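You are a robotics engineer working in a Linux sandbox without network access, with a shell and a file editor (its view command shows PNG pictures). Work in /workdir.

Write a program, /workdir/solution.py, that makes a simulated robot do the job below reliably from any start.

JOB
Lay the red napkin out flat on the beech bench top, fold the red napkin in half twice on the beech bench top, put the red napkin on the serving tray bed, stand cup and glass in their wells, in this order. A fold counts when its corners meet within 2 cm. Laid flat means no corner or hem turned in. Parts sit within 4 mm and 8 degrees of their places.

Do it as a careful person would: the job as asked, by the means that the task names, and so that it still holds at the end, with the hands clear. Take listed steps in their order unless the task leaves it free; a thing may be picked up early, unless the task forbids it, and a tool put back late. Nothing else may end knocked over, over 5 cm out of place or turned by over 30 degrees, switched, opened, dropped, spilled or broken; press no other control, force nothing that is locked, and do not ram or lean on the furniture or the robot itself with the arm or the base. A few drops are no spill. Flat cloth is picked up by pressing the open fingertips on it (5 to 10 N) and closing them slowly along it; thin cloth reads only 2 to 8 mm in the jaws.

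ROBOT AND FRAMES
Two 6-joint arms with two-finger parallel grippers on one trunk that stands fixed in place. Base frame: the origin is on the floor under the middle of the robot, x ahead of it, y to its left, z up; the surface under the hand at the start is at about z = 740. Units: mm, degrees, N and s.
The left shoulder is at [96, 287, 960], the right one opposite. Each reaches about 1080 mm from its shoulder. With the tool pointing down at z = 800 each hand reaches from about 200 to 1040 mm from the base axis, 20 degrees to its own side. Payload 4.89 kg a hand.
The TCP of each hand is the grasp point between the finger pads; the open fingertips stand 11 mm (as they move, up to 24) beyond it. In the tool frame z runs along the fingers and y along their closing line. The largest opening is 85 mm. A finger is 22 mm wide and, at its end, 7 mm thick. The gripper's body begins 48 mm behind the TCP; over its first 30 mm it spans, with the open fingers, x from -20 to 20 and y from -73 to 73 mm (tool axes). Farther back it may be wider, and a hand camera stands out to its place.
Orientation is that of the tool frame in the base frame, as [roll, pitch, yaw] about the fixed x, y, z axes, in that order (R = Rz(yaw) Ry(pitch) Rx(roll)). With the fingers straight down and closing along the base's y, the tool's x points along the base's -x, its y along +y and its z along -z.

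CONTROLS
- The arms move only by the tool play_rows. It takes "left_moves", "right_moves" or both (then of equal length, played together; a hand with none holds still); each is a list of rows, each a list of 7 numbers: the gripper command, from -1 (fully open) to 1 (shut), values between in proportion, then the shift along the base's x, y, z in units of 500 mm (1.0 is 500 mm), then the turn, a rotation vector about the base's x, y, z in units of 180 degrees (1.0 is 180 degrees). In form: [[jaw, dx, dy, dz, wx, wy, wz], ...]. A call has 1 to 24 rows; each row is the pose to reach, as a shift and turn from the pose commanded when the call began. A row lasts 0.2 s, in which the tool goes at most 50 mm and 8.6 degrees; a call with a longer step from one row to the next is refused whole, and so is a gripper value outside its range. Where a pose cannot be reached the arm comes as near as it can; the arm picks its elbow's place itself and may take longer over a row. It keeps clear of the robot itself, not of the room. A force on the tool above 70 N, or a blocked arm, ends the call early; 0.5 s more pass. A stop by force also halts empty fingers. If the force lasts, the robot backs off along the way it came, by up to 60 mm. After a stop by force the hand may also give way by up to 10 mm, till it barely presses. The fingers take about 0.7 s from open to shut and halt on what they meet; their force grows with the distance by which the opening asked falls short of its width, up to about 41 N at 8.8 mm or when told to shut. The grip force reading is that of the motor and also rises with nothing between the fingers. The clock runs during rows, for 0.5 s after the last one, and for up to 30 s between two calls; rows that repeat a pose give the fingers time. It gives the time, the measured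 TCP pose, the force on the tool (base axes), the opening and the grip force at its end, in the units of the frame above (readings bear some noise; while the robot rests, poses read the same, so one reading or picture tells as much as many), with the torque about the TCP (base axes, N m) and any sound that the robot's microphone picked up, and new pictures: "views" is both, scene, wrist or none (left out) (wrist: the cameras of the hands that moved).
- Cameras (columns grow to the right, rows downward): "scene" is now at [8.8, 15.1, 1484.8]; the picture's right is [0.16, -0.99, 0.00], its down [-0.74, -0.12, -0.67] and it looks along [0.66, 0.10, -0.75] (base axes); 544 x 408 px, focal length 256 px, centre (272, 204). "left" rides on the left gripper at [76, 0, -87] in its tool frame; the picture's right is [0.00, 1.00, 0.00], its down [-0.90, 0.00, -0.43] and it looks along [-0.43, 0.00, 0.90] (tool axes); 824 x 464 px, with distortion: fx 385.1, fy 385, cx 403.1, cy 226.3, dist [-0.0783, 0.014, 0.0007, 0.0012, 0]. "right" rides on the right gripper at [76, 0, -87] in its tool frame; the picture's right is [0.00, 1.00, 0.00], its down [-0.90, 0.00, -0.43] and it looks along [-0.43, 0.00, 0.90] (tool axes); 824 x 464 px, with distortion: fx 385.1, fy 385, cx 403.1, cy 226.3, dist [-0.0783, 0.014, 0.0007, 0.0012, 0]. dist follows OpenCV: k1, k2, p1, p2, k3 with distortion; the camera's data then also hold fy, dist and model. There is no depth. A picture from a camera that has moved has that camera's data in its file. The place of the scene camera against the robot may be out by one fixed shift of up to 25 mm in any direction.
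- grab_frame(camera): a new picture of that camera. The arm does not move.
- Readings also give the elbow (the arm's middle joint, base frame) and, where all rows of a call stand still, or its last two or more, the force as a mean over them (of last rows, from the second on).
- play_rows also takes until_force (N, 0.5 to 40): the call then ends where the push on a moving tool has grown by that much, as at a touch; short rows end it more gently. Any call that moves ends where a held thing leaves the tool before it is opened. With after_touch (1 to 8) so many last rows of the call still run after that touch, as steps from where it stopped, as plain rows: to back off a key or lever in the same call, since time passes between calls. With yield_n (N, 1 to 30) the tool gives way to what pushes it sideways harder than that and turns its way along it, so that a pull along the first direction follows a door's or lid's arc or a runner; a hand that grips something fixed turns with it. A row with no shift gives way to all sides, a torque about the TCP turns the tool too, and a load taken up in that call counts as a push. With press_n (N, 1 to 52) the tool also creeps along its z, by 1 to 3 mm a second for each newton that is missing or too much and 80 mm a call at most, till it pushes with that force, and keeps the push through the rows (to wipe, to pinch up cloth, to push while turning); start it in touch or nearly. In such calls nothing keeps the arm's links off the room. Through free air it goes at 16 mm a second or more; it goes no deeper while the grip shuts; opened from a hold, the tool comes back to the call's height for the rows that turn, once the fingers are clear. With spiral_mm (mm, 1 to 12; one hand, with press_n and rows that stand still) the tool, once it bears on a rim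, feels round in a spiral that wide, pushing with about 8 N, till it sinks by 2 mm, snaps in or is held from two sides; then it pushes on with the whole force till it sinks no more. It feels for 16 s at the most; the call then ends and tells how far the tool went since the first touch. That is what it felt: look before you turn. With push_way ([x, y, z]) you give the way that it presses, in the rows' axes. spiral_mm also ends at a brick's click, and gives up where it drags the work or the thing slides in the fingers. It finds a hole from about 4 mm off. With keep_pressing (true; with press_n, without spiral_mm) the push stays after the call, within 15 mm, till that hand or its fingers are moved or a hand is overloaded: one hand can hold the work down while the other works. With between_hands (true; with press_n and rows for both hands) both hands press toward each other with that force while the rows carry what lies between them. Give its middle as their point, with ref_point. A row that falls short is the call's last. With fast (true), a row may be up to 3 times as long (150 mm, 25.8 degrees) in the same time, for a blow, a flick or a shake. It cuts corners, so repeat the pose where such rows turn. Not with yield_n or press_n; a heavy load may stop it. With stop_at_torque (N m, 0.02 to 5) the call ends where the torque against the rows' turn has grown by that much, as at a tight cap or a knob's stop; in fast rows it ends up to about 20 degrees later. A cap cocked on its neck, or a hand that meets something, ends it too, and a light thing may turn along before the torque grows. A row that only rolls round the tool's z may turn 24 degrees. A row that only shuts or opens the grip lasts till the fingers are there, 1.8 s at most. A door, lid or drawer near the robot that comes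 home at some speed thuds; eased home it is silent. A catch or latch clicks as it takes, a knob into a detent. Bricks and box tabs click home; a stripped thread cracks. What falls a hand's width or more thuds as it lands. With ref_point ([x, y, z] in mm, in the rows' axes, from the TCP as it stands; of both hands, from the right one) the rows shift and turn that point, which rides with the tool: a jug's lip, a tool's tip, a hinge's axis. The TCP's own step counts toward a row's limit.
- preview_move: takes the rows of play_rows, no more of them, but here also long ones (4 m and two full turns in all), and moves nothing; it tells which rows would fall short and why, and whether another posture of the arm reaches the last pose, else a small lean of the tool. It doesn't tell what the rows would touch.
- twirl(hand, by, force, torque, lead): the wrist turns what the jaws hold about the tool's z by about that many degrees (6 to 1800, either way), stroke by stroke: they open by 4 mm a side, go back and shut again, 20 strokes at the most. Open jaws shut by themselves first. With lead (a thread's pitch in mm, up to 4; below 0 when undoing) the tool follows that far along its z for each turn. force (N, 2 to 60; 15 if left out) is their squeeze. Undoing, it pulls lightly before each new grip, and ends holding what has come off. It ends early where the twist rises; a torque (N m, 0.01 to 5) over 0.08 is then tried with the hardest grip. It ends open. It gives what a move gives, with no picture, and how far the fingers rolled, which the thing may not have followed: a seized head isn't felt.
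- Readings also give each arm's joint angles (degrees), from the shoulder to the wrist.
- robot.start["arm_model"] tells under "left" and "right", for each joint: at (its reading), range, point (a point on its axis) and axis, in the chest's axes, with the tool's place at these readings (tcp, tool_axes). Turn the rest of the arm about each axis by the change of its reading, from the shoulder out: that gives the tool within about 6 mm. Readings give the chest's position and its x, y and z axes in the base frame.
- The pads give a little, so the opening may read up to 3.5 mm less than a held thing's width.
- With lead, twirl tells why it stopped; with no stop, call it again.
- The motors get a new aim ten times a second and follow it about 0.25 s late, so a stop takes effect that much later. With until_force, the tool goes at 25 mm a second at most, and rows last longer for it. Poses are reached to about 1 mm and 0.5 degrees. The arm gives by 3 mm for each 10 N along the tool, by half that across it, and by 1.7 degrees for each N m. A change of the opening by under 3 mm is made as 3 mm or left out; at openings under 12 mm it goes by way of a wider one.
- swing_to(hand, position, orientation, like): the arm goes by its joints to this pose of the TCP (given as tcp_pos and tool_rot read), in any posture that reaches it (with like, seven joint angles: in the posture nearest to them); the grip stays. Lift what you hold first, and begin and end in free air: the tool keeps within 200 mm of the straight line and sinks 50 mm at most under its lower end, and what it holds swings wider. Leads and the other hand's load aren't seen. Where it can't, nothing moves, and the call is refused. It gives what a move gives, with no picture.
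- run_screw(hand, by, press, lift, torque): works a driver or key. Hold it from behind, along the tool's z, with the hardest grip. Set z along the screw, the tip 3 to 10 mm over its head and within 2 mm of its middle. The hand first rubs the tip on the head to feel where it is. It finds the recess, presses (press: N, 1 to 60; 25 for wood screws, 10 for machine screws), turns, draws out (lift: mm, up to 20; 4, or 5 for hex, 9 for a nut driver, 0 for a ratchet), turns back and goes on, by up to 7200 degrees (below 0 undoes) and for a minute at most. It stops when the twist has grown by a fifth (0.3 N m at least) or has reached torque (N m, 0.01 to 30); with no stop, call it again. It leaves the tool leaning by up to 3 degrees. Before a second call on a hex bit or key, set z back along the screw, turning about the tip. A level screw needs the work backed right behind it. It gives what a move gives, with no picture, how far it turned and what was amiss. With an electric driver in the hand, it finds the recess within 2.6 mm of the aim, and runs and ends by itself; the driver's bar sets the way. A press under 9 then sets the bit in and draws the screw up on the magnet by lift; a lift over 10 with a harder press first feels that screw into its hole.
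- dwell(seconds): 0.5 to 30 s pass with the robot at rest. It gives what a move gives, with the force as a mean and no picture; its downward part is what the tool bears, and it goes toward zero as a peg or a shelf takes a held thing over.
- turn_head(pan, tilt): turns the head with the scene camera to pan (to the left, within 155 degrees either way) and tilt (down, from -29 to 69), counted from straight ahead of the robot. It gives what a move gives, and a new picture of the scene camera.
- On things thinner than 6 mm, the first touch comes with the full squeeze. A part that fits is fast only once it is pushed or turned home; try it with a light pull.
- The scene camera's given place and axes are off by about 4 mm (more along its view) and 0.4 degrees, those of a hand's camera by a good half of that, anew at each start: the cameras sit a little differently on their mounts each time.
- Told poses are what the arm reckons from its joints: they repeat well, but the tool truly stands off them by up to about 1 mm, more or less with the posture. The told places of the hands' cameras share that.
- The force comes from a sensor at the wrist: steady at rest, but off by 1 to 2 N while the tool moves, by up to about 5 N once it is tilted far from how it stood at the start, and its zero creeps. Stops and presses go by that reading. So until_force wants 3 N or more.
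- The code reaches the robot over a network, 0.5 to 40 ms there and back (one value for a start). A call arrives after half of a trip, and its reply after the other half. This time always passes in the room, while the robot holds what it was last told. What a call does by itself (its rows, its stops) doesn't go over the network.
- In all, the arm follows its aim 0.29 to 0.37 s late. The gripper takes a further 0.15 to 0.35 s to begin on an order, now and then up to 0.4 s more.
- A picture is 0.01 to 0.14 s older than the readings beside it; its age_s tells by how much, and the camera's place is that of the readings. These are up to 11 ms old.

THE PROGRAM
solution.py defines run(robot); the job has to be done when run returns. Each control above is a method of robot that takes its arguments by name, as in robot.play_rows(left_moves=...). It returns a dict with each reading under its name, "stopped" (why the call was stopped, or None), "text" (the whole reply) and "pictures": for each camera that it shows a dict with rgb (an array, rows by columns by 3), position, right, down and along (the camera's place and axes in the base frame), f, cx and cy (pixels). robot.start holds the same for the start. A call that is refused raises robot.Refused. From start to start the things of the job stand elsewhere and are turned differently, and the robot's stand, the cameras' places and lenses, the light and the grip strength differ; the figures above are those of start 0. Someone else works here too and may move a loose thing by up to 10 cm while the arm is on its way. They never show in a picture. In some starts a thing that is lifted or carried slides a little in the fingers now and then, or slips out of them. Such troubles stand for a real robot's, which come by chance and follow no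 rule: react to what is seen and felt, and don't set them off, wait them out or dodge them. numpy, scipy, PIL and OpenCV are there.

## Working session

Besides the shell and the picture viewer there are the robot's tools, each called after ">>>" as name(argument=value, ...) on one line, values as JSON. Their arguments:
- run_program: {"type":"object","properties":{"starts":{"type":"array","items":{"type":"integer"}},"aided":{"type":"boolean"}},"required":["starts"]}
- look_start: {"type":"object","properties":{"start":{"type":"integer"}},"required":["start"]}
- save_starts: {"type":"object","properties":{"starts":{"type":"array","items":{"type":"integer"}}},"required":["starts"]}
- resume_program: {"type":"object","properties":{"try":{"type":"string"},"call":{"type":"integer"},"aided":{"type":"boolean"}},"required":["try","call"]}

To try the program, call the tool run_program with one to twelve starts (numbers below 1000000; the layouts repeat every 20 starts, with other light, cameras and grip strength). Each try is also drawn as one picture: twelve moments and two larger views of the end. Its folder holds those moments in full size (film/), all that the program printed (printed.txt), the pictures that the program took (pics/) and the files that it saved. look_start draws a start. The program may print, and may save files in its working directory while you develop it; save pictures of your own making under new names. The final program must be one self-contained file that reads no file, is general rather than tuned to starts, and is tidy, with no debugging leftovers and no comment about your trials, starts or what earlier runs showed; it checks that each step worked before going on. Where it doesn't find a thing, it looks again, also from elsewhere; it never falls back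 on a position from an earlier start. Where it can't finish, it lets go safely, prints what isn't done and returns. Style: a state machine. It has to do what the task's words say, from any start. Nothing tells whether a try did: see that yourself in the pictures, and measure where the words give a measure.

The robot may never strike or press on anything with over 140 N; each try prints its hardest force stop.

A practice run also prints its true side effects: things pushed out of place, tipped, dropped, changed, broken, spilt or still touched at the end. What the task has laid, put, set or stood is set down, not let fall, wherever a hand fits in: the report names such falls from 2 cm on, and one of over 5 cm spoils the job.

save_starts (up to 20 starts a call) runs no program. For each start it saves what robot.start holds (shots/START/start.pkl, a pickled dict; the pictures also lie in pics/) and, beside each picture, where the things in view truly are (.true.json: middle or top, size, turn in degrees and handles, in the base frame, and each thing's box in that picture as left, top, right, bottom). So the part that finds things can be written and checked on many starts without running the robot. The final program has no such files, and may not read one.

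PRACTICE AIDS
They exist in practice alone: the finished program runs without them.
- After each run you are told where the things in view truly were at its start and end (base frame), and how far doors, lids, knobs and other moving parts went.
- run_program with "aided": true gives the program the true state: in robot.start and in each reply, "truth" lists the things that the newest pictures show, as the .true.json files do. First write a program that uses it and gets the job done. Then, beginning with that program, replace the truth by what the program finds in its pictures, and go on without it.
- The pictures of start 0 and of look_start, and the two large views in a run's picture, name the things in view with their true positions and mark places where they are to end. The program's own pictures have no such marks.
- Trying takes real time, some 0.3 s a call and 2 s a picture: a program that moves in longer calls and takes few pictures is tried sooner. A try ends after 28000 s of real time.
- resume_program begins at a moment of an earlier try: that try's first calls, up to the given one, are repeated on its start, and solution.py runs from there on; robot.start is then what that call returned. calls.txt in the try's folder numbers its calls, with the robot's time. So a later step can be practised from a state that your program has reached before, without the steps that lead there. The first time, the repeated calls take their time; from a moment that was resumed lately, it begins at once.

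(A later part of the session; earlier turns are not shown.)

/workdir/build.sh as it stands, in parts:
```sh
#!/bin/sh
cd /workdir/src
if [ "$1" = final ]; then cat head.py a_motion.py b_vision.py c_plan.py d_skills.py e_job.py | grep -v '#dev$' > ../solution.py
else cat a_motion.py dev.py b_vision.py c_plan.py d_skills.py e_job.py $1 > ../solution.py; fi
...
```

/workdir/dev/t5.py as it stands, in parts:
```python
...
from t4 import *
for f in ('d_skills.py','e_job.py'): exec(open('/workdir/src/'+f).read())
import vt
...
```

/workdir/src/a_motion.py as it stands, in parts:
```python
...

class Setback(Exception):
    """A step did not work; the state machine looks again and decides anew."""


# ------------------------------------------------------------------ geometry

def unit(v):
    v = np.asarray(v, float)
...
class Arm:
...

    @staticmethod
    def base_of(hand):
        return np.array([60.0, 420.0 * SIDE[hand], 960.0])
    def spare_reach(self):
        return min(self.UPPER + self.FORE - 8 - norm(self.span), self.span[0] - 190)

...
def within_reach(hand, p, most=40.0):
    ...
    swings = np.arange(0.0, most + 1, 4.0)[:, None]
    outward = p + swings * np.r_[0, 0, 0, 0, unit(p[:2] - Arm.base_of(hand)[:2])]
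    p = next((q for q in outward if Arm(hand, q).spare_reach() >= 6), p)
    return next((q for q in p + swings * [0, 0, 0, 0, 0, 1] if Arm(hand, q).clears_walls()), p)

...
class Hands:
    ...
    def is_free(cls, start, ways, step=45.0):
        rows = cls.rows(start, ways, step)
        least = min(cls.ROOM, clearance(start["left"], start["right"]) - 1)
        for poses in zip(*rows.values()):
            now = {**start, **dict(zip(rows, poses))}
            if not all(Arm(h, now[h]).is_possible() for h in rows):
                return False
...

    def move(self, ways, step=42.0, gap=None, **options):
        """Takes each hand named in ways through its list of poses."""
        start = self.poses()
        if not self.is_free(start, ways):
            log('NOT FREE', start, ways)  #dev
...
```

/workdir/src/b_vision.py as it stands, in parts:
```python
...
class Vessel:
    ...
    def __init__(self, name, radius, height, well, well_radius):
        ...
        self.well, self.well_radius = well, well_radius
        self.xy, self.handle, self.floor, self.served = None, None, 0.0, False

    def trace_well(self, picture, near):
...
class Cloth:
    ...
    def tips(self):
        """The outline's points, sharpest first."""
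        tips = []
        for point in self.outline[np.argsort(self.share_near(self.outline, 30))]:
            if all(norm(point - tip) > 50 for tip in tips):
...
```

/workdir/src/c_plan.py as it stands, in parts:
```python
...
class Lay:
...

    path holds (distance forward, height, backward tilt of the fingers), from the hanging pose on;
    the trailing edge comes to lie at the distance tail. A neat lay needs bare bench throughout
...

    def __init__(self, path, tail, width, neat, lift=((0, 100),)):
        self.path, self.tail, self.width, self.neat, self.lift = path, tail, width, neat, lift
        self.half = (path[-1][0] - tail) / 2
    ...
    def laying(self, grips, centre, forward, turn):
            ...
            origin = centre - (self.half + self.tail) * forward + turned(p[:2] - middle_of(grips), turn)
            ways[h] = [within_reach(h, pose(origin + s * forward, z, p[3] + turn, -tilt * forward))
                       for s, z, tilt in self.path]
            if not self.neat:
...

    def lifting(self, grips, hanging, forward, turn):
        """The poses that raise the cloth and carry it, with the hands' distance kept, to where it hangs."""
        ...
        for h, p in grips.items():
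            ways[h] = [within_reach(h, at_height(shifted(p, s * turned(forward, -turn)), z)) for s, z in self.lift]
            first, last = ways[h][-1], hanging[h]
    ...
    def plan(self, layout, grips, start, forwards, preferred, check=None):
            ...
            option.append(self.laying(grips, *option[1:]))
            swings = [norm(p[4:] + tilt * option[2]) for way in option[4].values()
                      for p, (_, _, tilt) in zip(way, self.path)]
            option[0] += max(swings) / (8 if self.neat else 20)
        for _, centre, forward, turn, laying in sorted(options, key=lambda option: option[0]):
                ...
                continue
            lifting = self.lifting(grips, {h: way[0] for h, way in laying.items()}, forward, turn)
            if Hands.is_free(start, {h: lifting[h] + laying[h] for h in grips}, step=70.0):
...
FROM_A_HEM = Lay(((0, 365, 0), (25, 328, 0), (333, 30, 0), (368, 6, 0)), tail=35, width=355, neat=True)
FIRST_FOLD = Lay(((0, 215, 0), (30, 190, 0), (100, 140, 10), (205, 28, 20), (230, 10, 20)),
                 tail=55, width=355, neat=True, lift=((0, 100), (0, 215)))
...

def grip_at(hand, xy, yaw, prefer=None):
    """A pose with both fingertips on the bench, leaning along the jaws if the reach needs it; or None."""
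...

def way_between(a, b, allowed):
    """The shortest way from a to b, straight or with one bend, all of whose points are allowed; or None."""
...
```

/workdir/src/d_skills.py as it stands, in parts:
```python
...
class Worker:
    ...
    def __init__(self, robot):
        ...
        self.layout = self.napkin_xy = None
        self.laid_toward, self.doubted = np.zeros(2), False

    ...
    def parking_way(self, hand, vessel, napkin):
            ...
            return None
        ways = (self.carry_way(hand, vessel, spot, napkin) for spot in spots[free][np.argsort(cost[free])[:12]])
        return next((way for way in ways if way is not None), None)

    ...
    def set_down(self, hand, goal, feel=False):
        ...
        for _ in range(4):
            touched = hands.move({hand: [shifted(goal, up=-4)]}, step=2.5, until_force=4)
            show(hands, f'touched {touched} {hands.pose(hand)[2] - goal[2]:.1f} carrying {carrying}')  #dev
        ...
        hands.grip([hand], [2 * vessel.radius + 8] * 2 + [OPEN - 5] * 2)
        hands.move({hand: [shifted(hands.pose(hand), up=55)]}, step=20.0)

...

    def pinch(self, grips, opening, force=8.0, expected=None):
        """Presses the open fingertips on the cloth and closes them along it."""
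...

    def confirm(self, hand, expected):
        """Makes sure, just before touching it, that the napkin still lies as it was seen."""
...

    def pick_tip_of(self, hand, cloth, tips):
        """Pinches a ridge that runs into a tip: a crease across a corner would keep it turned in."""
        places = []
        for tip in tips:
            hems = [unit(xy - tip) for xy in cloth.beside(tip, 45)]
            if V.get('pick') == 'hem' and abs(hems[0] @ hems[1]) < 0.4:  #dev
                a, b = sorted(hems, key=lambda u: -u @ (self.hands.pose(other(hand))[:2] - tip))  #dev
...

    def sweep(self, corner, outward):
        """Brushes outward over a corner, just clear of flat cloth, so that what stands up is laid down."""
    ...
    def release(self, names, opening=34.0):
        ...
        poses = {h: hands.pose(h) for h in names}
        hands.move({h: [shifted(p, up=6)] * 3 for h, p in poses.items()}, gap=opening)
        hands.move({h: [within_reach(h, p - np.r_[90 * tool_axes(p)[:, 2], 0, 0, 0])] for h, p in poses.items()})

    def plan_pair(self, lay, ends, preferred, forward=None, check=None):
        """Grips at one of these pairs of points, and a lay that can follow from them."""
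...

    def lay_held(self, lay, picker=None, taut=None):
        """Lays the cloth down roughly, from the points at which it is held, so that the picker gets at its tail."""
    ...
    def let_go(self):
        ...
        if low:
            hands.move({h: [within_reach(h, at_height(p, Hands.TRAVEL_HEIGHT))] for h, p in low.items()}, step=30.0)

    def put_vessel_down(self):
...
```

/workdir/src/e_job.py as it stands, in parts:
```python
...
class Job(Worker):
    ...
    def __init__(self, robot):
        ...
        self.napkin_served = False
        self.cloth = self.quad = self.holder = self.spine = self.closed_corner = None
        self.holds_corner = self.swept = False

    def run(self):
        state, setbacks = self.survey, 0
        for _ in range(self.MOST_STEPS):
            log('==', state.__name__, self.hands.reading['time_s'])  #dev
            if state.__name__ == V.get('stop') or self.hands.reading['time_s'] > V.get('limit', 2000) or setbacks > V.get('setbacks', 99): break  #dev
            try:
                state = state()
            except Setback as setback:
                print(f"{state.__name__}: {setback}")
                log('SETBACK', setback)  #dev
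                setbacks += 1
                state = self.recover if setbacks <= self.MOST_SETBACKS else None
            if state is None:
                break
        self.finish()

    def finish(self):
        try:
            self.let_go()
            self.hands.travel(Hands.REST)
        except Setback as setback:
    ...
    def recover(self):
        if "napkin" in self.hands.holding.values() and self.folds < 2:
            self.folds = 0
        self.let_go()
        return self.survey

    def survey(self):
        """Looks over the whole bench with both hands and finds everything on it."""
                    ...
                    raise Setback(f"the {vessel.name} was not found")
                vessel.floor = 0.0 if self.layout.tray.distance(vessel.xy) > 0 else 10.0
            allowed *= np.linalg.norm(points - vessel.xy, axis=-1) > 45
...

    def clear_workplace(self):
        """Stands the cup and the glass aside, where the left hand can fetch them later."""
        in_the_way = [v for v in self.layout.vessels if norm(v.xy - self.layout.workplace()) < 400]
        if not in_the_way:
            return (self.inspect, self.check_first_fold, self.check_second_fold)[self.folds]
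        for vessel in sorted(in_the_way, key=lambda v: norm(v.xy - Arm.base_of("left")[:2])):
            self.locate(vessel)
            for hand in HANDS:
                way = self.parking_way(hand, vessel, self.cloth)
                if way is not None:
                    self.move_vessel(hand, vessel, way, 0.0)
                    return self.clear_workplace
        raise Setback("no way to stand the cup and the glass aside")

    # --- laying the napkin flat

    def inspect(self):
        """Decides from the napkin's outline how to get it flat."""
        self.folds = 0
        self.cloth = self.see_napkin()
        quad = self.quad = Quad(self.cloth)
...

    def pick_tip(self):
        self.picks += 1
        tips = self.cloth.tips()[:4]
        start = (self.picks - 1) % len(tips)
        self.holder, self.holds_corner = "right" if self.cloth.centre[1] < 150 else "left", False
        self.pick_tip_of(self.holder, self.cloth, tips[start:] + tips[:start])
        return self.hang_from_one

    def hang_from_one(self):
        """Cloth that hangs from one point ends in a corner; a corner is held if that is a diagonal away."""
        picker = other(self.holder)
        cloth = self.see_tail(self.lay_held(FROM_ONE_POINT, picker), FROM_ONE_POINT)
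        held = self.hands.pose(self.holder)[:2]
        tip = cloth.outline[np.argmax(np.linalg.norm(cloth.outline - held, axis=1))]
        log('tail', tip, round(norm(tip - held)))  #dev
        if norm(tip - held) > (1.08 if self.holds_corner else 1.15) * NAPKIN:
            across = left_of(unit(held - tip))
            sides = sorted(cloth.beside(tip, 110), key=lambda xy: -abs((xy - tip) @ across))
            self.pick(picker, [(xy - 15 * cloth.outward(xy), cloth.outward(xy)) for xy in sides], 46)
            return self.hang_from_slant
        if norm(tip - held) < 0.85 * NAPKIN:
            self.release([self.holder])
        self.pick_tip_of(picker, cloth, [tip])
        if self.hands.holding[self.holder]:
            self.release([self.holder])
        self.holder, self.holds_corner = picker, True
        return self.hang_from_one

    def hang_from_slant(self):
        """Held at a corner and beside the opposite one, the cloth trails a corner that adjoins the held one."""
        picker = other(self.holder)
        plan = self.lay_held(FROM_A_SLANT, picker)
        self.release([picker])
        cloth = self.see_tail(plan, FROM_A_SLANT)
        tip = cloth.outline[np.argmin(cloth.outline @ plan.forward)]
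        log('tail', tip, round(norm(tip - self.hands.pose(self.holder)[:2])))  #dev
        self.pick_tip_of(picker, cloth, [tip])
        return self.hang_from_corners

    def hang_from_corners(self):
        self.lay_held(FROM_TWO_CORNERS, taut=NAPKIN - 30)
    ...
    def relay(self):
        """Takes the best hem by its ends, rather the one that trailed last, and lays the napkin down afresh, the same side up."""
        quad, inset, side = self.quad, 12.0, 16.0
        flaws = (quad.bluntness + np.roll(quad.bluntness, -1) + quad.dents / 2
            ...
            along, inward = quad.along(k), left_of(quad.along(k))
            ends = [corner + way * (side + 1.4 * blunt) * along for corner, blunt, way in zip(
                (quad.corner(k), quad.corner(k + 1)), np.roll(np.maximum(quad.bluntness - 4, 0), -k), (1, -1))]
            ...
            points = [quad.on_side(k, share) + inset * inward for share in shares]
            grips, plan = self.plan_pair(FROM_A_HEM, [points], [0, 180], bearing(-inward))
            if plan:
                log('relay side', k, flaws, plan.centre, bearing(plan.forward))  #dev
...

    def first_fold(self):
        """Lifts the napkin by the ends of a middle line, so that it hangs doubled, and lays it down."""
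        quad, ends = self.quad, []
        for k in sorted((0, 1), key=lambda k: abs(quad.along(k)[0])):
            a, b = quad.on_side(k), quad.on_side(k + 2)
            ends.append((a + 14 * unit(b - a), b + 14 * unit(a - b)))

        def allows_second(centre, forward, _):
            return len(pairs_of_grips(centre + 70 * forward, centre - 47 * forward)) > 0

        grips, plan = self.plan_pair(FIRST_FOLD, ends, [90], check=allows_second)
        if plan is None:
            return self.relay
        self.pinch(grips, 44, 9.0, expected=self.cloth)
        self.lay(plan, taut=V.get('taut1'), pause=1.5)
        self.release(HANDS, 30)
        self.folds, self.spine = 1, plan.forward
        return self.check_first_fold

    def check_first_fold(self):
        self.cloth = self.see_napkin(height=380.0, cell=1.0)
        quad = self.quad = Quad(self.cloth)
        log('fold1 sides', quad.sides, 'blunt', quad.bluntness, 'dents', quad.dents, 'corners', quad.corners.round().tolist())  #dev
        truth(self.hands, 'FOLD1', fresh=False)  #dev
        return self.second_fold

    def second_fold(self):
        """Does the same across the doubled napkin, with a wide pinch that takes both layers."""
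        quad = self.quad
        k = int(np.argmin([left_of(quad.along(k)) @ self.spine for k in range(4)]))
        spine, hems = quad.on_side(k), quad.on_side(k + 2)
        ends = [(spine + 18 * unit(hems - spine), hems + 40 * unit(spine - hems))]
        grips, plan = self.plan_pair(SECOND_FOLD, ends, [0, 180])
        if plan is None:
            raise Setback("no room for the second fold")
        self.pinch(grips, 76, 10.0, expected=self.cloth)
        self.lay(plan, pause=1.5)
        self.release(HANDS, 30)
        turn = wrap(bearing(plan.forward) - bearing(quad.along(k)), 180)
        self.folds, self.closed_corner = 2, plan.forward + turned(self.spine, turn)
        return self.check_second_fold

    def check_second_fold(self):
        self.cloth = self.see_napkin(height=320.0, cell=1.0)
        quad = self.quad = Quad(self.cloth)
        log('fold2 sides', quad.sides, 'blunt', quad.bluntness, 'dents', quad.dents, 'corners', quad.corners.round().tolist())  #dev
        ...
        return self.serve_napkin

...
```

```bash
cd /workdir/dev; cat ed.py; cp -r ../src ../src_bak1; python3 - <<'E'
from ed import *
# --- motion
sub('a_motion.py','''class Setback(Exception):
    """A step did not work; the state machine looks again and decides anew."""
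''','''class Setback(Exception):
    """A step did not work; the state machine looks again and decides anew."""


class Missed(Setback):
    """A pinch came up empty and has been opened again."""
''')
sub('a_motion.py','self.span[0] - 190)','self.span[0] - 170)')
sub('a_motion.py','''    outward = p + swings * np.r_[0, 0, 0, 0, unit(p[:2] - Arm.base_of(hand)[:2])]
    p = next((q for q in outward if Arm(hand, q).spare_reach() >= 6), p)
''','''    out = p[:2] - Arm.base_of(hand)[:2]
    reaching = p + swings * np.r_[0, 0, 0, 0, unit(out) * np.sign(norm(out) - 500)]
    p = next((q for q in reaching if Arm(hand, q).spare_reach() >= 6), p)
''')
sub('a_motion.py','''    def move(self, ways, step=42.0, gap=None, **options):
        """Takes each hand named in ways through its list of poses."""
        start = self.poses()
        if not self.is_free(start, ways):''','''    def move(self, ways, step=42.0, gap=None, short=False, **options):
        """Takes each hand named in ways through its list of poses; a short move up or down is always made."""
        start = self.poses()
        if not short and not self.is_free(start, ways):''')
sub('a_motion.py','''        least = min(cls.ROOM, clearance(start["left"], start["right"]) - 1)
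        for poses in zip(*rows.values()):
            now = {**start, **dict(zip(rows, poses))}
            if not all(Arm(h, now[h]).is_possible() for h in rows):''','''        least = min(cls.ROOM, clearance(start["left"], start["right"]) - 1)
        for poses in zip(*rows.values()):
            now = {**start, **dict(zip(rows, poses))}
            if not all(norm(now[h] - start[h]) < 25 or Arm(h, now[h]).is_possible() for h in rows):''')
# --- vision
sub('b_vision.py','''        """The outline's points, sharpest first."""
        tips = []
        for point in self.outline[np.argsort(self.share_near(self.outline, 30))]:''','''        """The outline's points, the likeliest corners first: those that are sharp and stand out beside a notch."""
        hull = cv2.convexHull(np.float32(self.outline))
        notches = np.array([cv2.pointPolygonTest(hull, point.tolist(), True) for point in self.outline])
        standing_out = (notches * (cdist(self.outline, self.outline) < 60)).max(1)
        tips = []
        for point in self.outline[np.argsort(self.share_near(self.outline, 30) - standing_out / 200)]:''')
# --- plan
cut('c_plan.py','FIRST_FOLD = Lay(','def grip_at(','''

class EdgeLay:
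    """A way to lay doubled cloth down without a landing, which would tuck its corners under:
    it is let down before the bench's near edge and drawn over that."""
    LENGTH, TILT = NAPKIN / 2, 20.0

    def __init__(self, width):
        self.width = width

    @staticmethod
    def stance(grips, middle, height, turn, kept=0.0, tilt=0.0):
        """The grips, turned together and with this share of their lean kept, at another place."""
        return {h: within_reach(h, pose(middle + turned(p[:2] - middle_of(grips), turn), height, p[3] + turn,
                                        kept * turned(p[4:], turn) - (tilt, 0))) for h, p in grips.items()}

    def ways(self, grips, edge, centre):
        first, hang, top = middle_of(grips), np.array([edge - 25, centre[1]]), self.LENGTH + 35
        turn = wrap(90 - bearing(grips["left"][:2] - grips["right"][:2]))
        last = centre + (self.LENGTH / 2, 0)
        lifting = [self.stance(grips, first, z, 0, kept=1) for z in (100, top)]
        lifting += [self.stance(grips, first + t * (hang - first), top, t * turn, kept=min(1, 2 - 2 * t))
                    for t in np.linspace(0, 1, 3 + int(abs(turn) / 15))[1:]]
        laying = [lifting[-1]] + [self.stance(grips, xy, z, turn, tilt=tilt) for xy, z, tilt in (
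            (hang, 55, 0), (hang + (85, 0), 40, self.TILT), (last - (25, 0), 25, self.TILT), (last, 8, self.TILT))]
        return [{h: [stance[h] for stance in stances] for h in grips} for stances in (lifting, laying)]

    def plan(self, layout, grips, check):
        """The free place nearest to the edge and to the workplace that passes the check, or None."""
        edge, workplace, options = layout.bench.low[0], layout.workplace(), []
        for margin, aside in itertools.product((45, 90, 135, 180), np.arange(-150, 151, 25)):
            centre = np.array([edge + margin + self.LENGTH / 2, workplace[1] + aside])
            swept = Grid((edge + 30, centre[1] - self.width / 2),
                         centre + (self.LENGTH / 2 + 30, self.width / 2 + 20), 20).points()
            room = layout.room(swept).min()
            if room > 5:
                options.append((margin + abs(aside) + 4 * max(25 - room, 0), centre))
        for _, centre in sorted(options, key=lambda option: option[0]):
            if check(centre):
                lifting, laying = self.ways(grips, edge, centre)
                if Hands.is_free(grips, {h: lifting[h] + laying[h] for h in grips}, step=70.0):
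                    return LayPlan(lifting, laying, centre, np.array([1.0, 0.0]))
        return None


FIRST_FOLD, SECOND_FOLD = EdgeLay(NAPKIN + 10), EdgeLay(NAPKIN / 2 + 20)


''')
cut('c_plan.py','def grip_at(','def way_between(','''def grip_at(hand, xy, yaw, lean=(0.0, 0.0)):
    """A pose with both fingertips on the bench, leaning along the jaws if the reach needs it; or None."""
    for swing in (0, 8, -8, 16, -16, 24, -24):
        p = nearest_yaw(hand, pose(xy, 0, yaw, lean + swing * heading(yaw)))
        if all(Arm(hand, at_height(p, z)).is_possible() for z in (0, HOVER)) and Arm(hand, p).spare_reach() > 5:
            return p
    return None


def pairs_of_grips(a, b):
    """The ways in which the hands can stand at these two points, their jaws closing across the line between;
    where they stand close, they lean apart."""
    options = []
    for (left, right), turns in itertools.product(((a, b), (b, a)), itertools.product((0, 180), repeat=2)):
        inward = unit(right - left)
        for lean in (0, 6, 11, 16):
            grips = {"left": grip_at("left", left, bearing(inward) + turns[0], lean * inward),
                     "right": grip_at("right", right, bearing(-inward) + turns[1], -lean * inward)}
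            room = clearance(*grips.values()) if all(p is not None for p in grips.values()) else 0
            if room > Hands.ROOM + 5:
                cost = (sum(norm(p[4:]) for p in grips.values()) / 8 + sum(turns) / 400
                        + (right[1] - left[1]) / 300 + max(60 - room, 0) / 60)
                options.append((cost, grips))
                break
    return [grips for _, grips in sorted(options, key=lambda option: option[0])]


''')
sub('c_plan.py','''    def __init__(self, path, tail, width, neat, lift=((0, 100),)):
        self.path, self.tail, self.width, self.neat, self.lift = path, tail, width, neat, lift''','''    def __init__(self, path, tail, width, neat):
        self.path, self.tail, self.width, self.neat = path, tail, width, neat''')
sub('c_plan.py','''    def lifting(self, grips, hanging, forward, turn):''','''    @staticmethod
    def lifting(grips, hanging, turn):''')
sub('c_plan.py','''[within_reach(h, at_height(shifted(p, s * turned(forward, -turn)), z)) for s, z in self.lift]''','[within_reach(h, at_height(p, 100))]')
sub('c_plan.py','laying.items()}, forward, turn)','laying.items()}, turn)')
sub('c_plan.py','path holds (distance forward, height, backward tilt of the fingers), from','path holds (distance forward, height), from')
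sub('c_plan.py','''p[3] + turn, -tilt * forward))
                       for s, z, tilt in self.path]''','p[3] + turn)) for s, z in self.path]')
sub('c_plan.py','''            swings = [norm(p[4:] + tilt * option[2]) for way in option[4].values()
                      for p, (_, _, tilt) in zip(way, self.path)]
            option[0] += max(swings) / (8 if self.neat else 20)''','''            option[0] += max(norm(p[4:]) for way in option[4].values() for p in way) / (8 if self.neat else 20)''')
import re
s=open('c_plan.py').read()
s='\n'.join(l.replace(', 0)',')') if l.startswith('FROM_') else l for l in s.split('\n')); open('c_plan.py','w').write(s)
E
grep -n "^FROM" ../src/c_plan.py
```

```text
import os
os.chdir('/workdir/src')
def sub(f,a,b):
    s=open(f).read(); assert s.count(a)==1,(f,a,s.count(a)); open(f,'w').write(s.replace(a,b))
def cut(f,a,b,new):
    s=open(f).read(); i=s.index(a); j=s.index(b,i) if b else len(s); open(f,'w').write(s[:i]+new+s[j:])
106:FROM_ONE_POINT = Lay(((0, 505), (450, 70), (490, 30)), tail=25, width=120, neat=False)
107:FROM_A_SLANT = Lay(((0, 365), (330, 45), (365, 25)), tail=60, width=150, neat=False)
108:FROM_TWO_CORNERS = Lay(((0, 375), (25, 335), (335, 30), (375, 10)), tail=35, width=350, neat=False)
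109:FROM_A_HEM = Lay(((0, 365), (25, 328), (333, 30), (368, 6)), tail=35, width=355, neat=True)
```

```bash
cd /workdir/dev; python3 - <<'E'
from ed import *
sub('b_vision.py','''        self.xy, self.handle, self.floor, self.served = None, None, 0.0, False
''','''        self.xy, self.handle, self.floor = None, None, 0.0
        self.parked = self.served = False
''')
sub('d_skills.py','''        ways = (self.carry_way(hand, vessel, spot, napkin) for spot in spots[free][np.argsort(cost[free])[:12]])
        return next((way for way in ways if way is not None), None)''','''        spots = (spot for spot in spots[free][np.argsort(cost[free])] if all(
            Arm(h, pose(spot + (0, 15), z, 0)).is_possible() for h in {hand, "left"} for z in (15, 70, 130)))
        ways = (self.carry_way(hand, vessel, spot, napkin) for spot in itertools.islice(spots, 12))
        return next((way for way in ways if way is not None), None)''')
sub('d_skills.py','step=2.5, until_force=4)','step=2.5, short=True, until_force=4)')
sub('d_skills.py','hands.move({hand: [shifted(hands.pose(hand), up=55)]}, step=20.0)','hands.move({hand: [shifted(hands.pose(hand), up=55)]}, step=20.0, short=True)')
cut('d_skills.py','    def pinch(self','    def confirm(','''    def pinch(self, grips, opening, force=7.0, expected=None):
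        """Presses the open fingertips on the cloth and closes them slowly along it."""
        hands, names = self.hands, list(grips)
        hands.travel({h: at_height(p, HOVER) for h, p in grips.items()}, gap=opening)
        self.confirm(names[-1], expected)
        hands.move({h: [at_height(p, 5 + 0.15 * norm(p[4:]) + self.layout.level(p))] for h, p in grips.items()},
                   step=25.0)
        closing = [*np.arange(opening - 5, 44, -5), *np.arange(min(opening - 10, 42), 11, -10)]
        hands.grip(names, [opening] * 5 + closing + [0] * 6, press_n=force)
        show(hands, 'pinched')  #dev
        hands.holding.update({h: "napkin" for h in names})
        if min(map(hands.gap, names)) < 1.0:
            self.release(names, opening)
            raise Missed("the fingers closed on nothing")

''')
cut('d_skills.py','    def pick_tip_of(self','    def sweep(','''    def pick_tip_of(self, hand, cloth, tips):
        """Pinches a ridge that runs into a tip, the farther in the more often it has been missed."""
        depth = 24 + 6 * self.misses
        self.pick(hand, [(tip - depth * cloth.outward(tip), left_of(cloth.outward(tip))) for tip in tips], 44)

''')
sub('d_skills.py','self.laid_toward, self.doubted = np.zeros(2), False','self.laid_toward, self.doubted, self.misses = np.zeros(2), False, 0')
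sub('d_skills.py','''            raise Missed("the fingers closed on nothing")
''','''            self.misses += 1
            raise Missed("the fingers closed on nothing")
        self.misses = 0
''')
sub('d_skills.py','''        hands.move({h: [shifted(p, up=6)] * 3 for h, p in poses.items()}, gap=opening)
        hands.move({h: [within_reach(h, p - np.r_[90 * tool_axes(p)[:, 2], 0, 0, 0])] for h, p in poses.items()})''','''        hands.move({h: [shifted(p, up=6)] * 3 for h, p in poses.items()}, gap=opening, short=True)
        hands.move({h: [within_reach(h, p - np.r_[90 * tool_axes(p)[:, 2], 0, 0, 0])] for h, p in poses.items()},
                   short=True)''')
cut('d_skills.py','    def plan_pair(self','    def lay_held(','''    def plan_pair(self, options, plan_lay):
        """The first of these pairs of grips that the hands get to and from which a lay can follow, with that lay."""
        for grips in options:
            if self.hands.route({h: at_height(p, HOVER) for h, p in grips.items()}) is not None:
                plan = plan_lay(grips)
                if plan:
                    return grips, plan
        return None, None

''')
sub('d_skills.py','''for h, p in low.items()}, step=30.0)''','''for h, p in low.items()},
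                       step=30.0, short=True)''')
# --- job
cut('e_job.py','    def run(self):','    def finish(','''    def run(self):
        state, setbacks = self.survey, 0
        for _ in range(self.MOST_STEPS):
            log('==', state.__name__, self.hands.reading['time_s'])  #dev
            if state.__name__ == V.get('stop') or self.hands.reading['time_s'] > V.get('limit', 2000) or setbacks > V.get('setbacks', 99): break  #dev
            try:
                state = state()
            except Setback as setback:
                print(f"{state.__name__}: {setback}")
                log('SETBACK', setback)  #dev
                setbacks += 1
                if isinstance(setback, Missed) and self.misses < 3:
                    state = state if any(self.hands.holding.values()) else self.look_at_napkin
                else:
                    state = self.recover
            if state is None or setbacks > self.MOST_SETBACKS:
                break
        self.finish()

''')
sub('e_job.py','''            self.folds = 0
        self.let_go()
        return self.survey
''','''            self.folds = 0
        self.misses = 0
        self.let_go()
        return self.survey
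''')
sub('e_job.py','''                vessel.floor = 0.0 if''','''                vessel.parked = False
                vessel.floor = 0.0 if''')
cut('e_job.py','    def clear_workplace(','    # --- laying','''    def clear_workplace(self):
        """Stands the cup and the glass aside, where the left hand can fetch them later."""
        in_the_way = [v for v in self.layout.vessels
                      if not v.parked and (v.floor > 0 or norm(v.xy - self.layout.workplace()) < 480)]
        for vessel in sorted(in_the_way, key=lambda v: norm(v.xy - Arm.base_of("left")[:2])):
            self.locate(vessel)
            for hand in HANDS:
                way = self.parking_way(hand, vessel, self.cloth)
                if way is not None:
                    self.move_vessel(hand, vessel, way, 0.0)
                    vessel.parked = hand == "left"
                    return self.clear_workplace
        if in_the_way:
            raise Setback("no way to stand the cup and the glass aside")
        return self.look_at_napkin

    def look_at_napkin(self):
        return (self.inspect, self.check_first_fold, self.check_second_fold)[self.folds]

''')
cut('e_job.py','    def pick_tip(self):','    def hang_from_corners(','''    def pick_tip(self):
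        tips = self.cloth.tips()[:3]
        start = self.picks // 2 % len(tips)
        self.picks += 1
        self.holder, self.holds_corner = "right" if self.cloth.centre[1] < 150 else "left", False
        self.pick_tip_of(self.holder, self.cloth, tips[start:] + tips[:start])
        return self.hang_from_one

    def hang_from_one(self):
        self.plan = self.lay_held(FROM_ONE_POINT, other(self.holder))
        return self.take_tail

    def take_tail(self):
        """Cloth that hangs from one point ends in a corner; a corner is held if that is a diagonal away."""
        picker, cloth = other(self.holder), self.see_tail(self.plan, FROM_ONE_POINT)
        held = self.hands.pose(self.holder)[:2]
        tip = cloth.outline[np.argmax(np.linalg.norm(cloth.outline - held, axis=1))]
        log('tail', tip, round(norm(tip - held)))  #dev
        if norm(tip - held) > (1.08 if self.holds_corner else 1.15) * NAPKIN:
            across = left_of(unit(held - tip))
            sides = sorted(cloth.beside(tip, 110), key=lambda xy: -abs((xy - tip) @ across))
            self.pick(picker, [(xy - 15 * cloth.outward(xy), cloth.outward(xy)) for xy in sides], 46)
            return self.hang_from_slant
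        if norm(tip - held) < 0.85 * NAPKIN:
            self.release([self.holder])
        self.pick_tip_of(picker, cloth, [tip])
        if self.hands.holding[self.holder]:
            self.release([self.holder])
        self.holder, self.holds_corner = picker, True
        return self.hang_from_one

    def hang_from_slant(self):
        """Held at a corner and beside the opposite one, the cloth trails a corner that adjoins the held one."""
        self.plan = self.lay_held(FROM_A_SLANT, other(self.holder))
        self.release([other(self.holder)])
        return self.take_corner

    def take_corner(self):
        cloth = self.see_tail(self.plan, FROM_A_SLANT)
        tip = cloth.outline[np.argmin(cloth.outline @ self.plan.forward)]
        log('tail', tip, round(norm(tip - self.hands.pose(self.holder)[:2])))  #dev
        self.pick_tip_of(other(self.holder), cloth, [tip])
        return self.hang_from_corners

''')
sub('e_job.py','self.cloth = self.quad = self.holder','self.cloth = self.quad = self.plan = self.holder')
sub('e_job.py','quad, inset, side = self.quad, 12.0, 16.0','quad, inset, side = self.quad, 12.0, 42.0')
sub('e_job.py','''            grips, plan = self.plan_pair(FROM_A_HEM, [points], [0, 180], bearing(-inward))
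''','''            grips, plan = self.plan_pair(pairs_of_grips(*points)[:4], lambda grips: FROM_A_HEM.plan(
                self.layout, grips, grips, [bearing(-inward)], [0, 180]))
''')
sub('e_job.py','(side + 1.4 * blunt)','(side + blunt)')
cut('e_job.py','    def first_fold(','    def check_first_fold(','''    def first_fold(self):
        """Lifts the napkin by the ends of a middle line, so that it hangs doubled, and lays it down."""
        quad, options = self.quad, []
        for k in sorted((0, 1), key=lambda k: -abs(quad.along(k)[0])):
            a, b = quad.on_side(k), quad.on_side(k + 2)
            options += pairs_of_grips(a + 14 * unit(b - a), b + 14 * unit(a - b))[:3]

        def allows_second(centre):
            return all(self.second_grips(centre + (87, aside), centre + (-87, aside)) for aside in (-12, 12))

        grips, plan = self.plan_pair(options, lambda grips: FIRST_FOLD.plan(self.layout, grips, allows_second))
        if plan is None:
            return self.relay
        log('F1 plan', plan.centre, grips)  #dev
        self.pinch(grips, 44, V.get('f1', 7.0), expected=self.cloth)
        truth(self.hands, 'pinch1')  #dev
        self.lay(plan)
        self.release(HANDS, 30)
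        self.folds = 1
        return self.check_first_fold

    @staticmethod
    def second_grips(spine, hems):
        """The left hand by the middle of the fold, the right one well inside the middle of the hems."""
        a, b = spine + V.get('ins', 18) * unit(hems - spine), hems + V.get('inh', 40) * unit(spine - hems)
        return [grips for grips in pairs_of_grips(a, b) if norm(grips["left"][:2] - a) < 1]

''')
cut('e_job.py','    def second_fold(','    def check_second_fold(','''    def second_fold(self):
        """Does the same across the doubled napkin, with a wide pinch that takes both layers."""
        quad, self.closed_corner = self.quad, heading(45)
        k = int(np.argmin([left_of(quad.along(k))[0] for k in range(4)]))

        def allows_towing(centre):
            return len(tow_ways(self.layout, centre + 100 * self.closed_corner, centre)) > 1

        grips, plan = self.plan_pair(self.second_grips(quad.on_side(k), quad.on_side(k + 2)),
                                     lambda grips: SECOND_FOLD.plan(self.layout, grips, allows_towing))
        if plan is None:
            raise Setback("no room for the second fold")
        log('F2 plan', plan.centre, grips)  #dev
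        self.pinch(grips, V.get('op2', 76), V.get('f2', 5.0), expected=self.cloth)
        truth(self.hands, 'pinch2')  #dev
        [self.hands.picture(h) for h in HANDS]  #dev
        self.lay(plan)
        self.release(HANDS, 30)
        self.folds = 2
        return self.check_second_fold

''')
sub('e_job.py',' = self.spine = ',' = ')
E
cd ..; ./build.sh; cat dev/t5.py | head -70
```

```text
# kinematic mock: tests planning of the rough lays, views and parking in all layouts
from t4 import *
for f in ('d_skills.py','e_job.py'): exec(open('/workdir/src/'+f).read())
import vt
truth=show=lambda *a,**k: None
LOG=[]
def log(*a): LOG.append(a)
class Mock:
    class Refused(Exception): pass
    def __init__(s):
        s.state={'time_s':0.}
        for h,p in (('left',[653.4,440.3,1040.]),('right',[551.3,-101.3,1076.9])):
            s.state.update({h+'_tcp_pos':np.array(p),h+'_tool_rot':[180.,0,180.],h+'_finger_gap':85.,h+'_force':[0,0,0]})
        s.start=dict(s.state)
    def play_rows(s,**k):
        for h in HANDS:
            if h+'_moves' in k:
                r=np.array(k[h+'_moves']); n=len(r)
                st=np.linalg.norm(np.diff(np.vstack([np.zeros(3),r[:,1:4]]),axis=0),axis=1).max()*500
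                if st>50: raise s.Refused(f'step {st}')
                r=r[-1]
                s.state[h+'_tcp_pos']=s.state[h+'_tcp_pos']+r[1:4]*500
                R=Rotation.from_rotvec(r[4:]*np.pi)*Rotation.from_euler('xyz',s.state[h+'_tool_rot'],degrees=True)
                s.state[h+'_tool_rot']=R.as_euler('xyz',degrees=True); s.state[h+'_finger_gap']=max(2.,(1-r[0])*42.5)
        s.state['time_s']+=0.2*n+0.5
        return dict(s.state,stopped=None)
    def dwell(s,seconds): return dict(s.state,stopped=None)
Job.pick_edge=lambda s,h,c,pts,i: s.pick(h,[(pts[0]-i*c.o,left_of(c.o) if i==18 else c.o)],40)
class FakeCloth:
    def __init__(s,o): s.o=o
    def outward(s,p): return s.o
def mk(s):
    L,th=layout_of(s); J=Job(Mock()); J.layout=L; Arm.walls=L.bench.high; J.hands.picture=lambda h:(h,J.hands.pose(h)); J.confirm=lambda *a:None
    return J,th
if __name__=='__main__':
  for s in map(int,sys.argv[1:]):
    t0=time.time(); J,th=mk(s); out=[s]; H=J.hands
    try:
        tip=np.array(th['red napkin']['own_corners'][0][:2]); J.holder='right'
        J.pick_edge('right',FakeCloth(heading(120)),[tip],18)
        for k in range(2):
            pk=other(J.holder); pl=J.lay_held(FROM_ONE_POINT,pk); out+=['|',desc(pl),LOG[-1][-1]]
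            aim=pl.centre-(FROM_ONE_POINT.half-70)*pl.forward; h,p=J.view(aim,430.); out+=['v',round(norm(p[4:]))]
            tail=pl.centre-(FROM_ONE_POINT.half-20)*pl.forward
            if k==0 or s%2:
                J.pick_edge(pk,FakeCloth(-pl.forward),[tail],18); J.release([J.holder]); J.holder=pk
            if k==1 and s%2:
                pk=other(J.holder); pl=J.lay_held(FROM_ONE_POINT,pk); tail=pl.centre-(FROM_ONE_POINT.half-20)*pl.forward
        sd=left_of(pl.forward); 
        J.pick_edge(pk,FakeCloth(sd),[tail+100*pl.forward+45*sd],12)
        pl=J.lay_held(FROM_A_SLANT,pk); out+=['| slant',desc(pl),LOG[-1][-1]]; J.release([pk])
        aim=pl.centre-(FROM_A_SLANT.half-70)*pl.forward; h,p=J.view(aim,430.); out+=['v',round(norm(p[4:]))]
        J.pick_edge(pk,FakeCloth(-pl.forward),[pl.centre-(FROM_A_SLANT.half-30)*pl.forward],18)
        pl=J.lay_held(FROM_TWO_CORNERS,taut=320); out+=['| two',desc(pl)]
    except Setback as e: out+=['SETBACK',e]
    print(*out,'t',round(H.reading['time_s']),'cpu',round(time.time()-t0,1),flush=True)
```

```bash
cd /workdir/dev; sed -n 1,22p t4.py; cat > t10.py <<'E'
# kinematic mock of relay, both folds and the tow
from t5 import *
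class FQ:
    def __init__(s,c,a,b,yaw):
        s.corners=np.array([c+turned(np.array(v)*(a,b)/2.,yaw) for v in ((1,-1),(1,1),(-1,1),(-1,-1))]); s.tips=s.corners; s.centre=np.array(c,float)
        s.sides=np.array([b,a,b,a],float); s.bluntness=np.zeros(4); s.dents=np.zeros(4); s.diagonals=np.array([490.,500])
    corner=Quad.corner; along=Quad.along
    def on_side(s,k,share=0.5): return s.corner(k)+share*(s.corner(k+1)-s.corner(k))
if __name__=='__main__':
  for s in map(int,sys.argv[1:]):
    t0=time.time(); J,th=mk(s); out=[s,J.layout.bench.low,J.layout.workplace()]; H=J.hands; J.locate_tray=lambda: None
    try:
        H.travel(Hands.REST)
        J.quad=FQ(J.layout.workplace(),350,350,0); J.laid_toward=heading(0); st=J.relay(); out+=['RE',st.__name__,J.napkin_xy,round(bearing(J.laid_toward))]
        J.quad=FQ(J.napkin_xy,350,350,bearing(J.laid_toward)); st=J.first_fold(); out+=['F1',st.__name__[:5],J.napkin_xy]
        J.quad=FQ(J.napkin_xy,172,352,0); J.second_fold(); out+=['F2',J.napkin_xy,[round(norm(p[4:])) for p in LOG[-1][2].values()]]
        J.quad=FQ(J.napkin_xy,175,175,0); J.serve_napkin(); out+=['tow']
    except Setback as e: out+=['SETBACK',e]
    print(*out,'t',round(H.reading['time_s']),'cpu',round(time.time()-t0,1),flush=True)
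E
(python3 t10.py 0 1 2 3 4 5 6 7 8 9 > a.txt 2>&1 &  python3 t10.py 10 11 12 13 14 15 16 17 18 19 > b.txt 2>&1; wait); cat a.txt b.txt
```

```text
from vt import *
import vt,time
exec(open('/workdir/src/c_plan.py').read())
def layout_of(s):
    th={}
    for g in glob.glob(f'/workdir/shots/{s}/pics/*.true.json'):
        t=json.load(open(g)); t=t['things'] if isinstance(t,dict) else t
        for x in t: th[x['name']]=x
    b=Bench.__new__(Bench); bt=np.array(th['beech bench top']['top'][:2]); b.low=bt-[395,595]; b.high=bt+[395,595]
    return Layout(b,Tray(th['serving tray']['centre'][:2],th['serving tray']['yaw']+90),[]),th
def desc(pl):
    if pl is None: return 'NONE'
    return f"c{pl.centre.astype(int).tolist()} d{bearing(pl.forward):.0f} lean{max(norm(p[4:]) for w in pl.laying.values() for p in w):.0f}"
def fw(g): a=bearing(g['left'][:2]-g['right'][:2]); return [a+90,a-90]
if __name__=='__main__':
  for s in range(20):
    t0=time.time(); L,th=layout_of(s); W=L.workplace(); out=[s,W.astype(int)]
    def best(a,b,lay,pref,forwards=None,check=None):
        for g in pairs_of_grips(a,b):
            pl=lay.plan(L,g,g,forwards or fw(g),pref,check)
            if pl: return pl,g
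        return None,None
0 [ 485. -295.] [685. -25.] RE inspect [685. -25.] -180 F1 check [617.5 -25. ] F2 [617.5 -25. ] [11, 11] tow t 82 cpu 2.0
1 [ 285. -395.] [ 595. -125.] RE inspect [ 535. -125.] -180 F1 check [ 417.5 -125. ] F2 [ 417.5 -125. ] [6, 6] tow t 82 cpu 1.8
2 [ 435. -295.] [635.  -5.] RE inspect [635.  -5.] -180 F1 check [567.5  -5. ] F2 [567.5  -5. ] [11, 11] tow t 82 cpu 2.1
3 [ 385. -345.] [ 595. -105.] RE inspect [595. -75.] -180 F1 check [ 517.5 -105. ] F2 [ 517.5 -105. ] [11, 11] tow t 82 cpu 1.6
4 [ 435. -295.] [635.  -5.] RE inspect [635.  -5.] -180 F1 check [567.5  -5. ] F2 [567.5  -5. ] [11, 11] tow t 82 cpu 1.9
5 [ 385. -345.] [585. -25.] RE inspect [585. -25.] -180 F1 check [517.5 -25. ] F2 [517.5 -25. ] [11, 11] tow t 82 cpu 1.8
6 [ 385. -445.] [595.  -5.] RE inspect [595.  -5.] -180 F1 check [517.5  -5. ] F2 [517.5  -5. ] [11, 11] tow t 82 cpu 1.7
7 [ 335. -295.] [595.  -5.] RE inspect [595.  -5.] -180 F1 check [467.5  -5. ] F2 [467.5  -5. ] [11, 11] tow t 83 cpu 1.8
8 [ 285. -495.] [ 595. -265.] RE inspect [ 505. -235.] -180 F1 check [ 417.5 -265. ] F2 [ 417.5 -115. ] [6, 6] tow t 83 cpu 2.4
9 [ 335. -395.] [595.  -5.] RE inspect [595.  -5.] -180 F1 check [467.5  -5. ] F2 [467.5  -5. ] [11, 11] tow t 83 cpu 1.6
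10 [ 485. -445.] [ 685. -175.] RE inspect [ 685. -175.] -180 F1 check [ 617.5 -175. ] F2 [ 617.5 -175. ] [11, 11] tow t 82 cpu 1.9
11 [ 285. -445.] [ 595. -135.] RE inspect [ 535. -135.] -180 F1 check [ 417.5 -135. ] F2 [ 417.5 -110. ] [6, 6] tow t 82 cpu 2.0
12 [ 385. -495.] [ 595. -145.] RE inspect [ 595. -115.] -180 F1 check [ 517.5 -145. ] F2 [ 517.5 -145. ] [11, 11] tow t 82 cpu 2.0
13 [ 335. -395.] [595. -55.] RE inspect [565. -55.] -180 F1 check [467.5 -55. ] F2 [467.5 -55. ] [11, 11] tow t 82 cpu 1.9
14 [ 335. -495.] [ 595. -145.] RE inspect [ 595. -145.] -165 F1 check [ 467.5 -145. ] F2 [ 467.5 -145. ] [11, 11] tow t 83 cpu 2.1
15 [ 335. -395.] [605. -85.] RE inspect [545. -85.] -180 F1 check [467.5 -85. ] F2 [467.5 -85. ] [11, 11] tow t 82 cpu 1.7
16 [ 435. -345.] [635. -35.] RE inspect [635. -35.] -180 F1 check [567.5 -35. ] F2 [567.5 -35. ] [11, 11] tow t 82 cpu 1.7
17 [ 435. -345.] [ 635. -105.] RE inspect [635. -75.] -180 F1 check [ 567.5 -105. ] F2 [ 567.5 -105. ] [11, 11] tow t 82 cpu 1.6
18 [ 335. -445.] [ 595. -155.] RE inspect [ 535. -125.] -180 F1 check [ 467.5 -155. ] F2 [ 467.5 -155. ] [11, 11] tow t 82 cpu 1.7
19 [ 435. -345.] [635.  -5.] RE inspect [635.  -5.] -180 F1 check [567.5  -5. ] F2 [567.5  -5. ] [11, 11] tow t 82 cpu 1.7
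```

```bash
cd /workdir; ./build.sh; cd dev; python3 -c "
from q import queue
queue([dict(limit=480,setbacks=6,stop='serve_napkin',f2=f,ins=i) for f in (4,8) for i in (18,32)]*3)"
```

```text
(no output)
```

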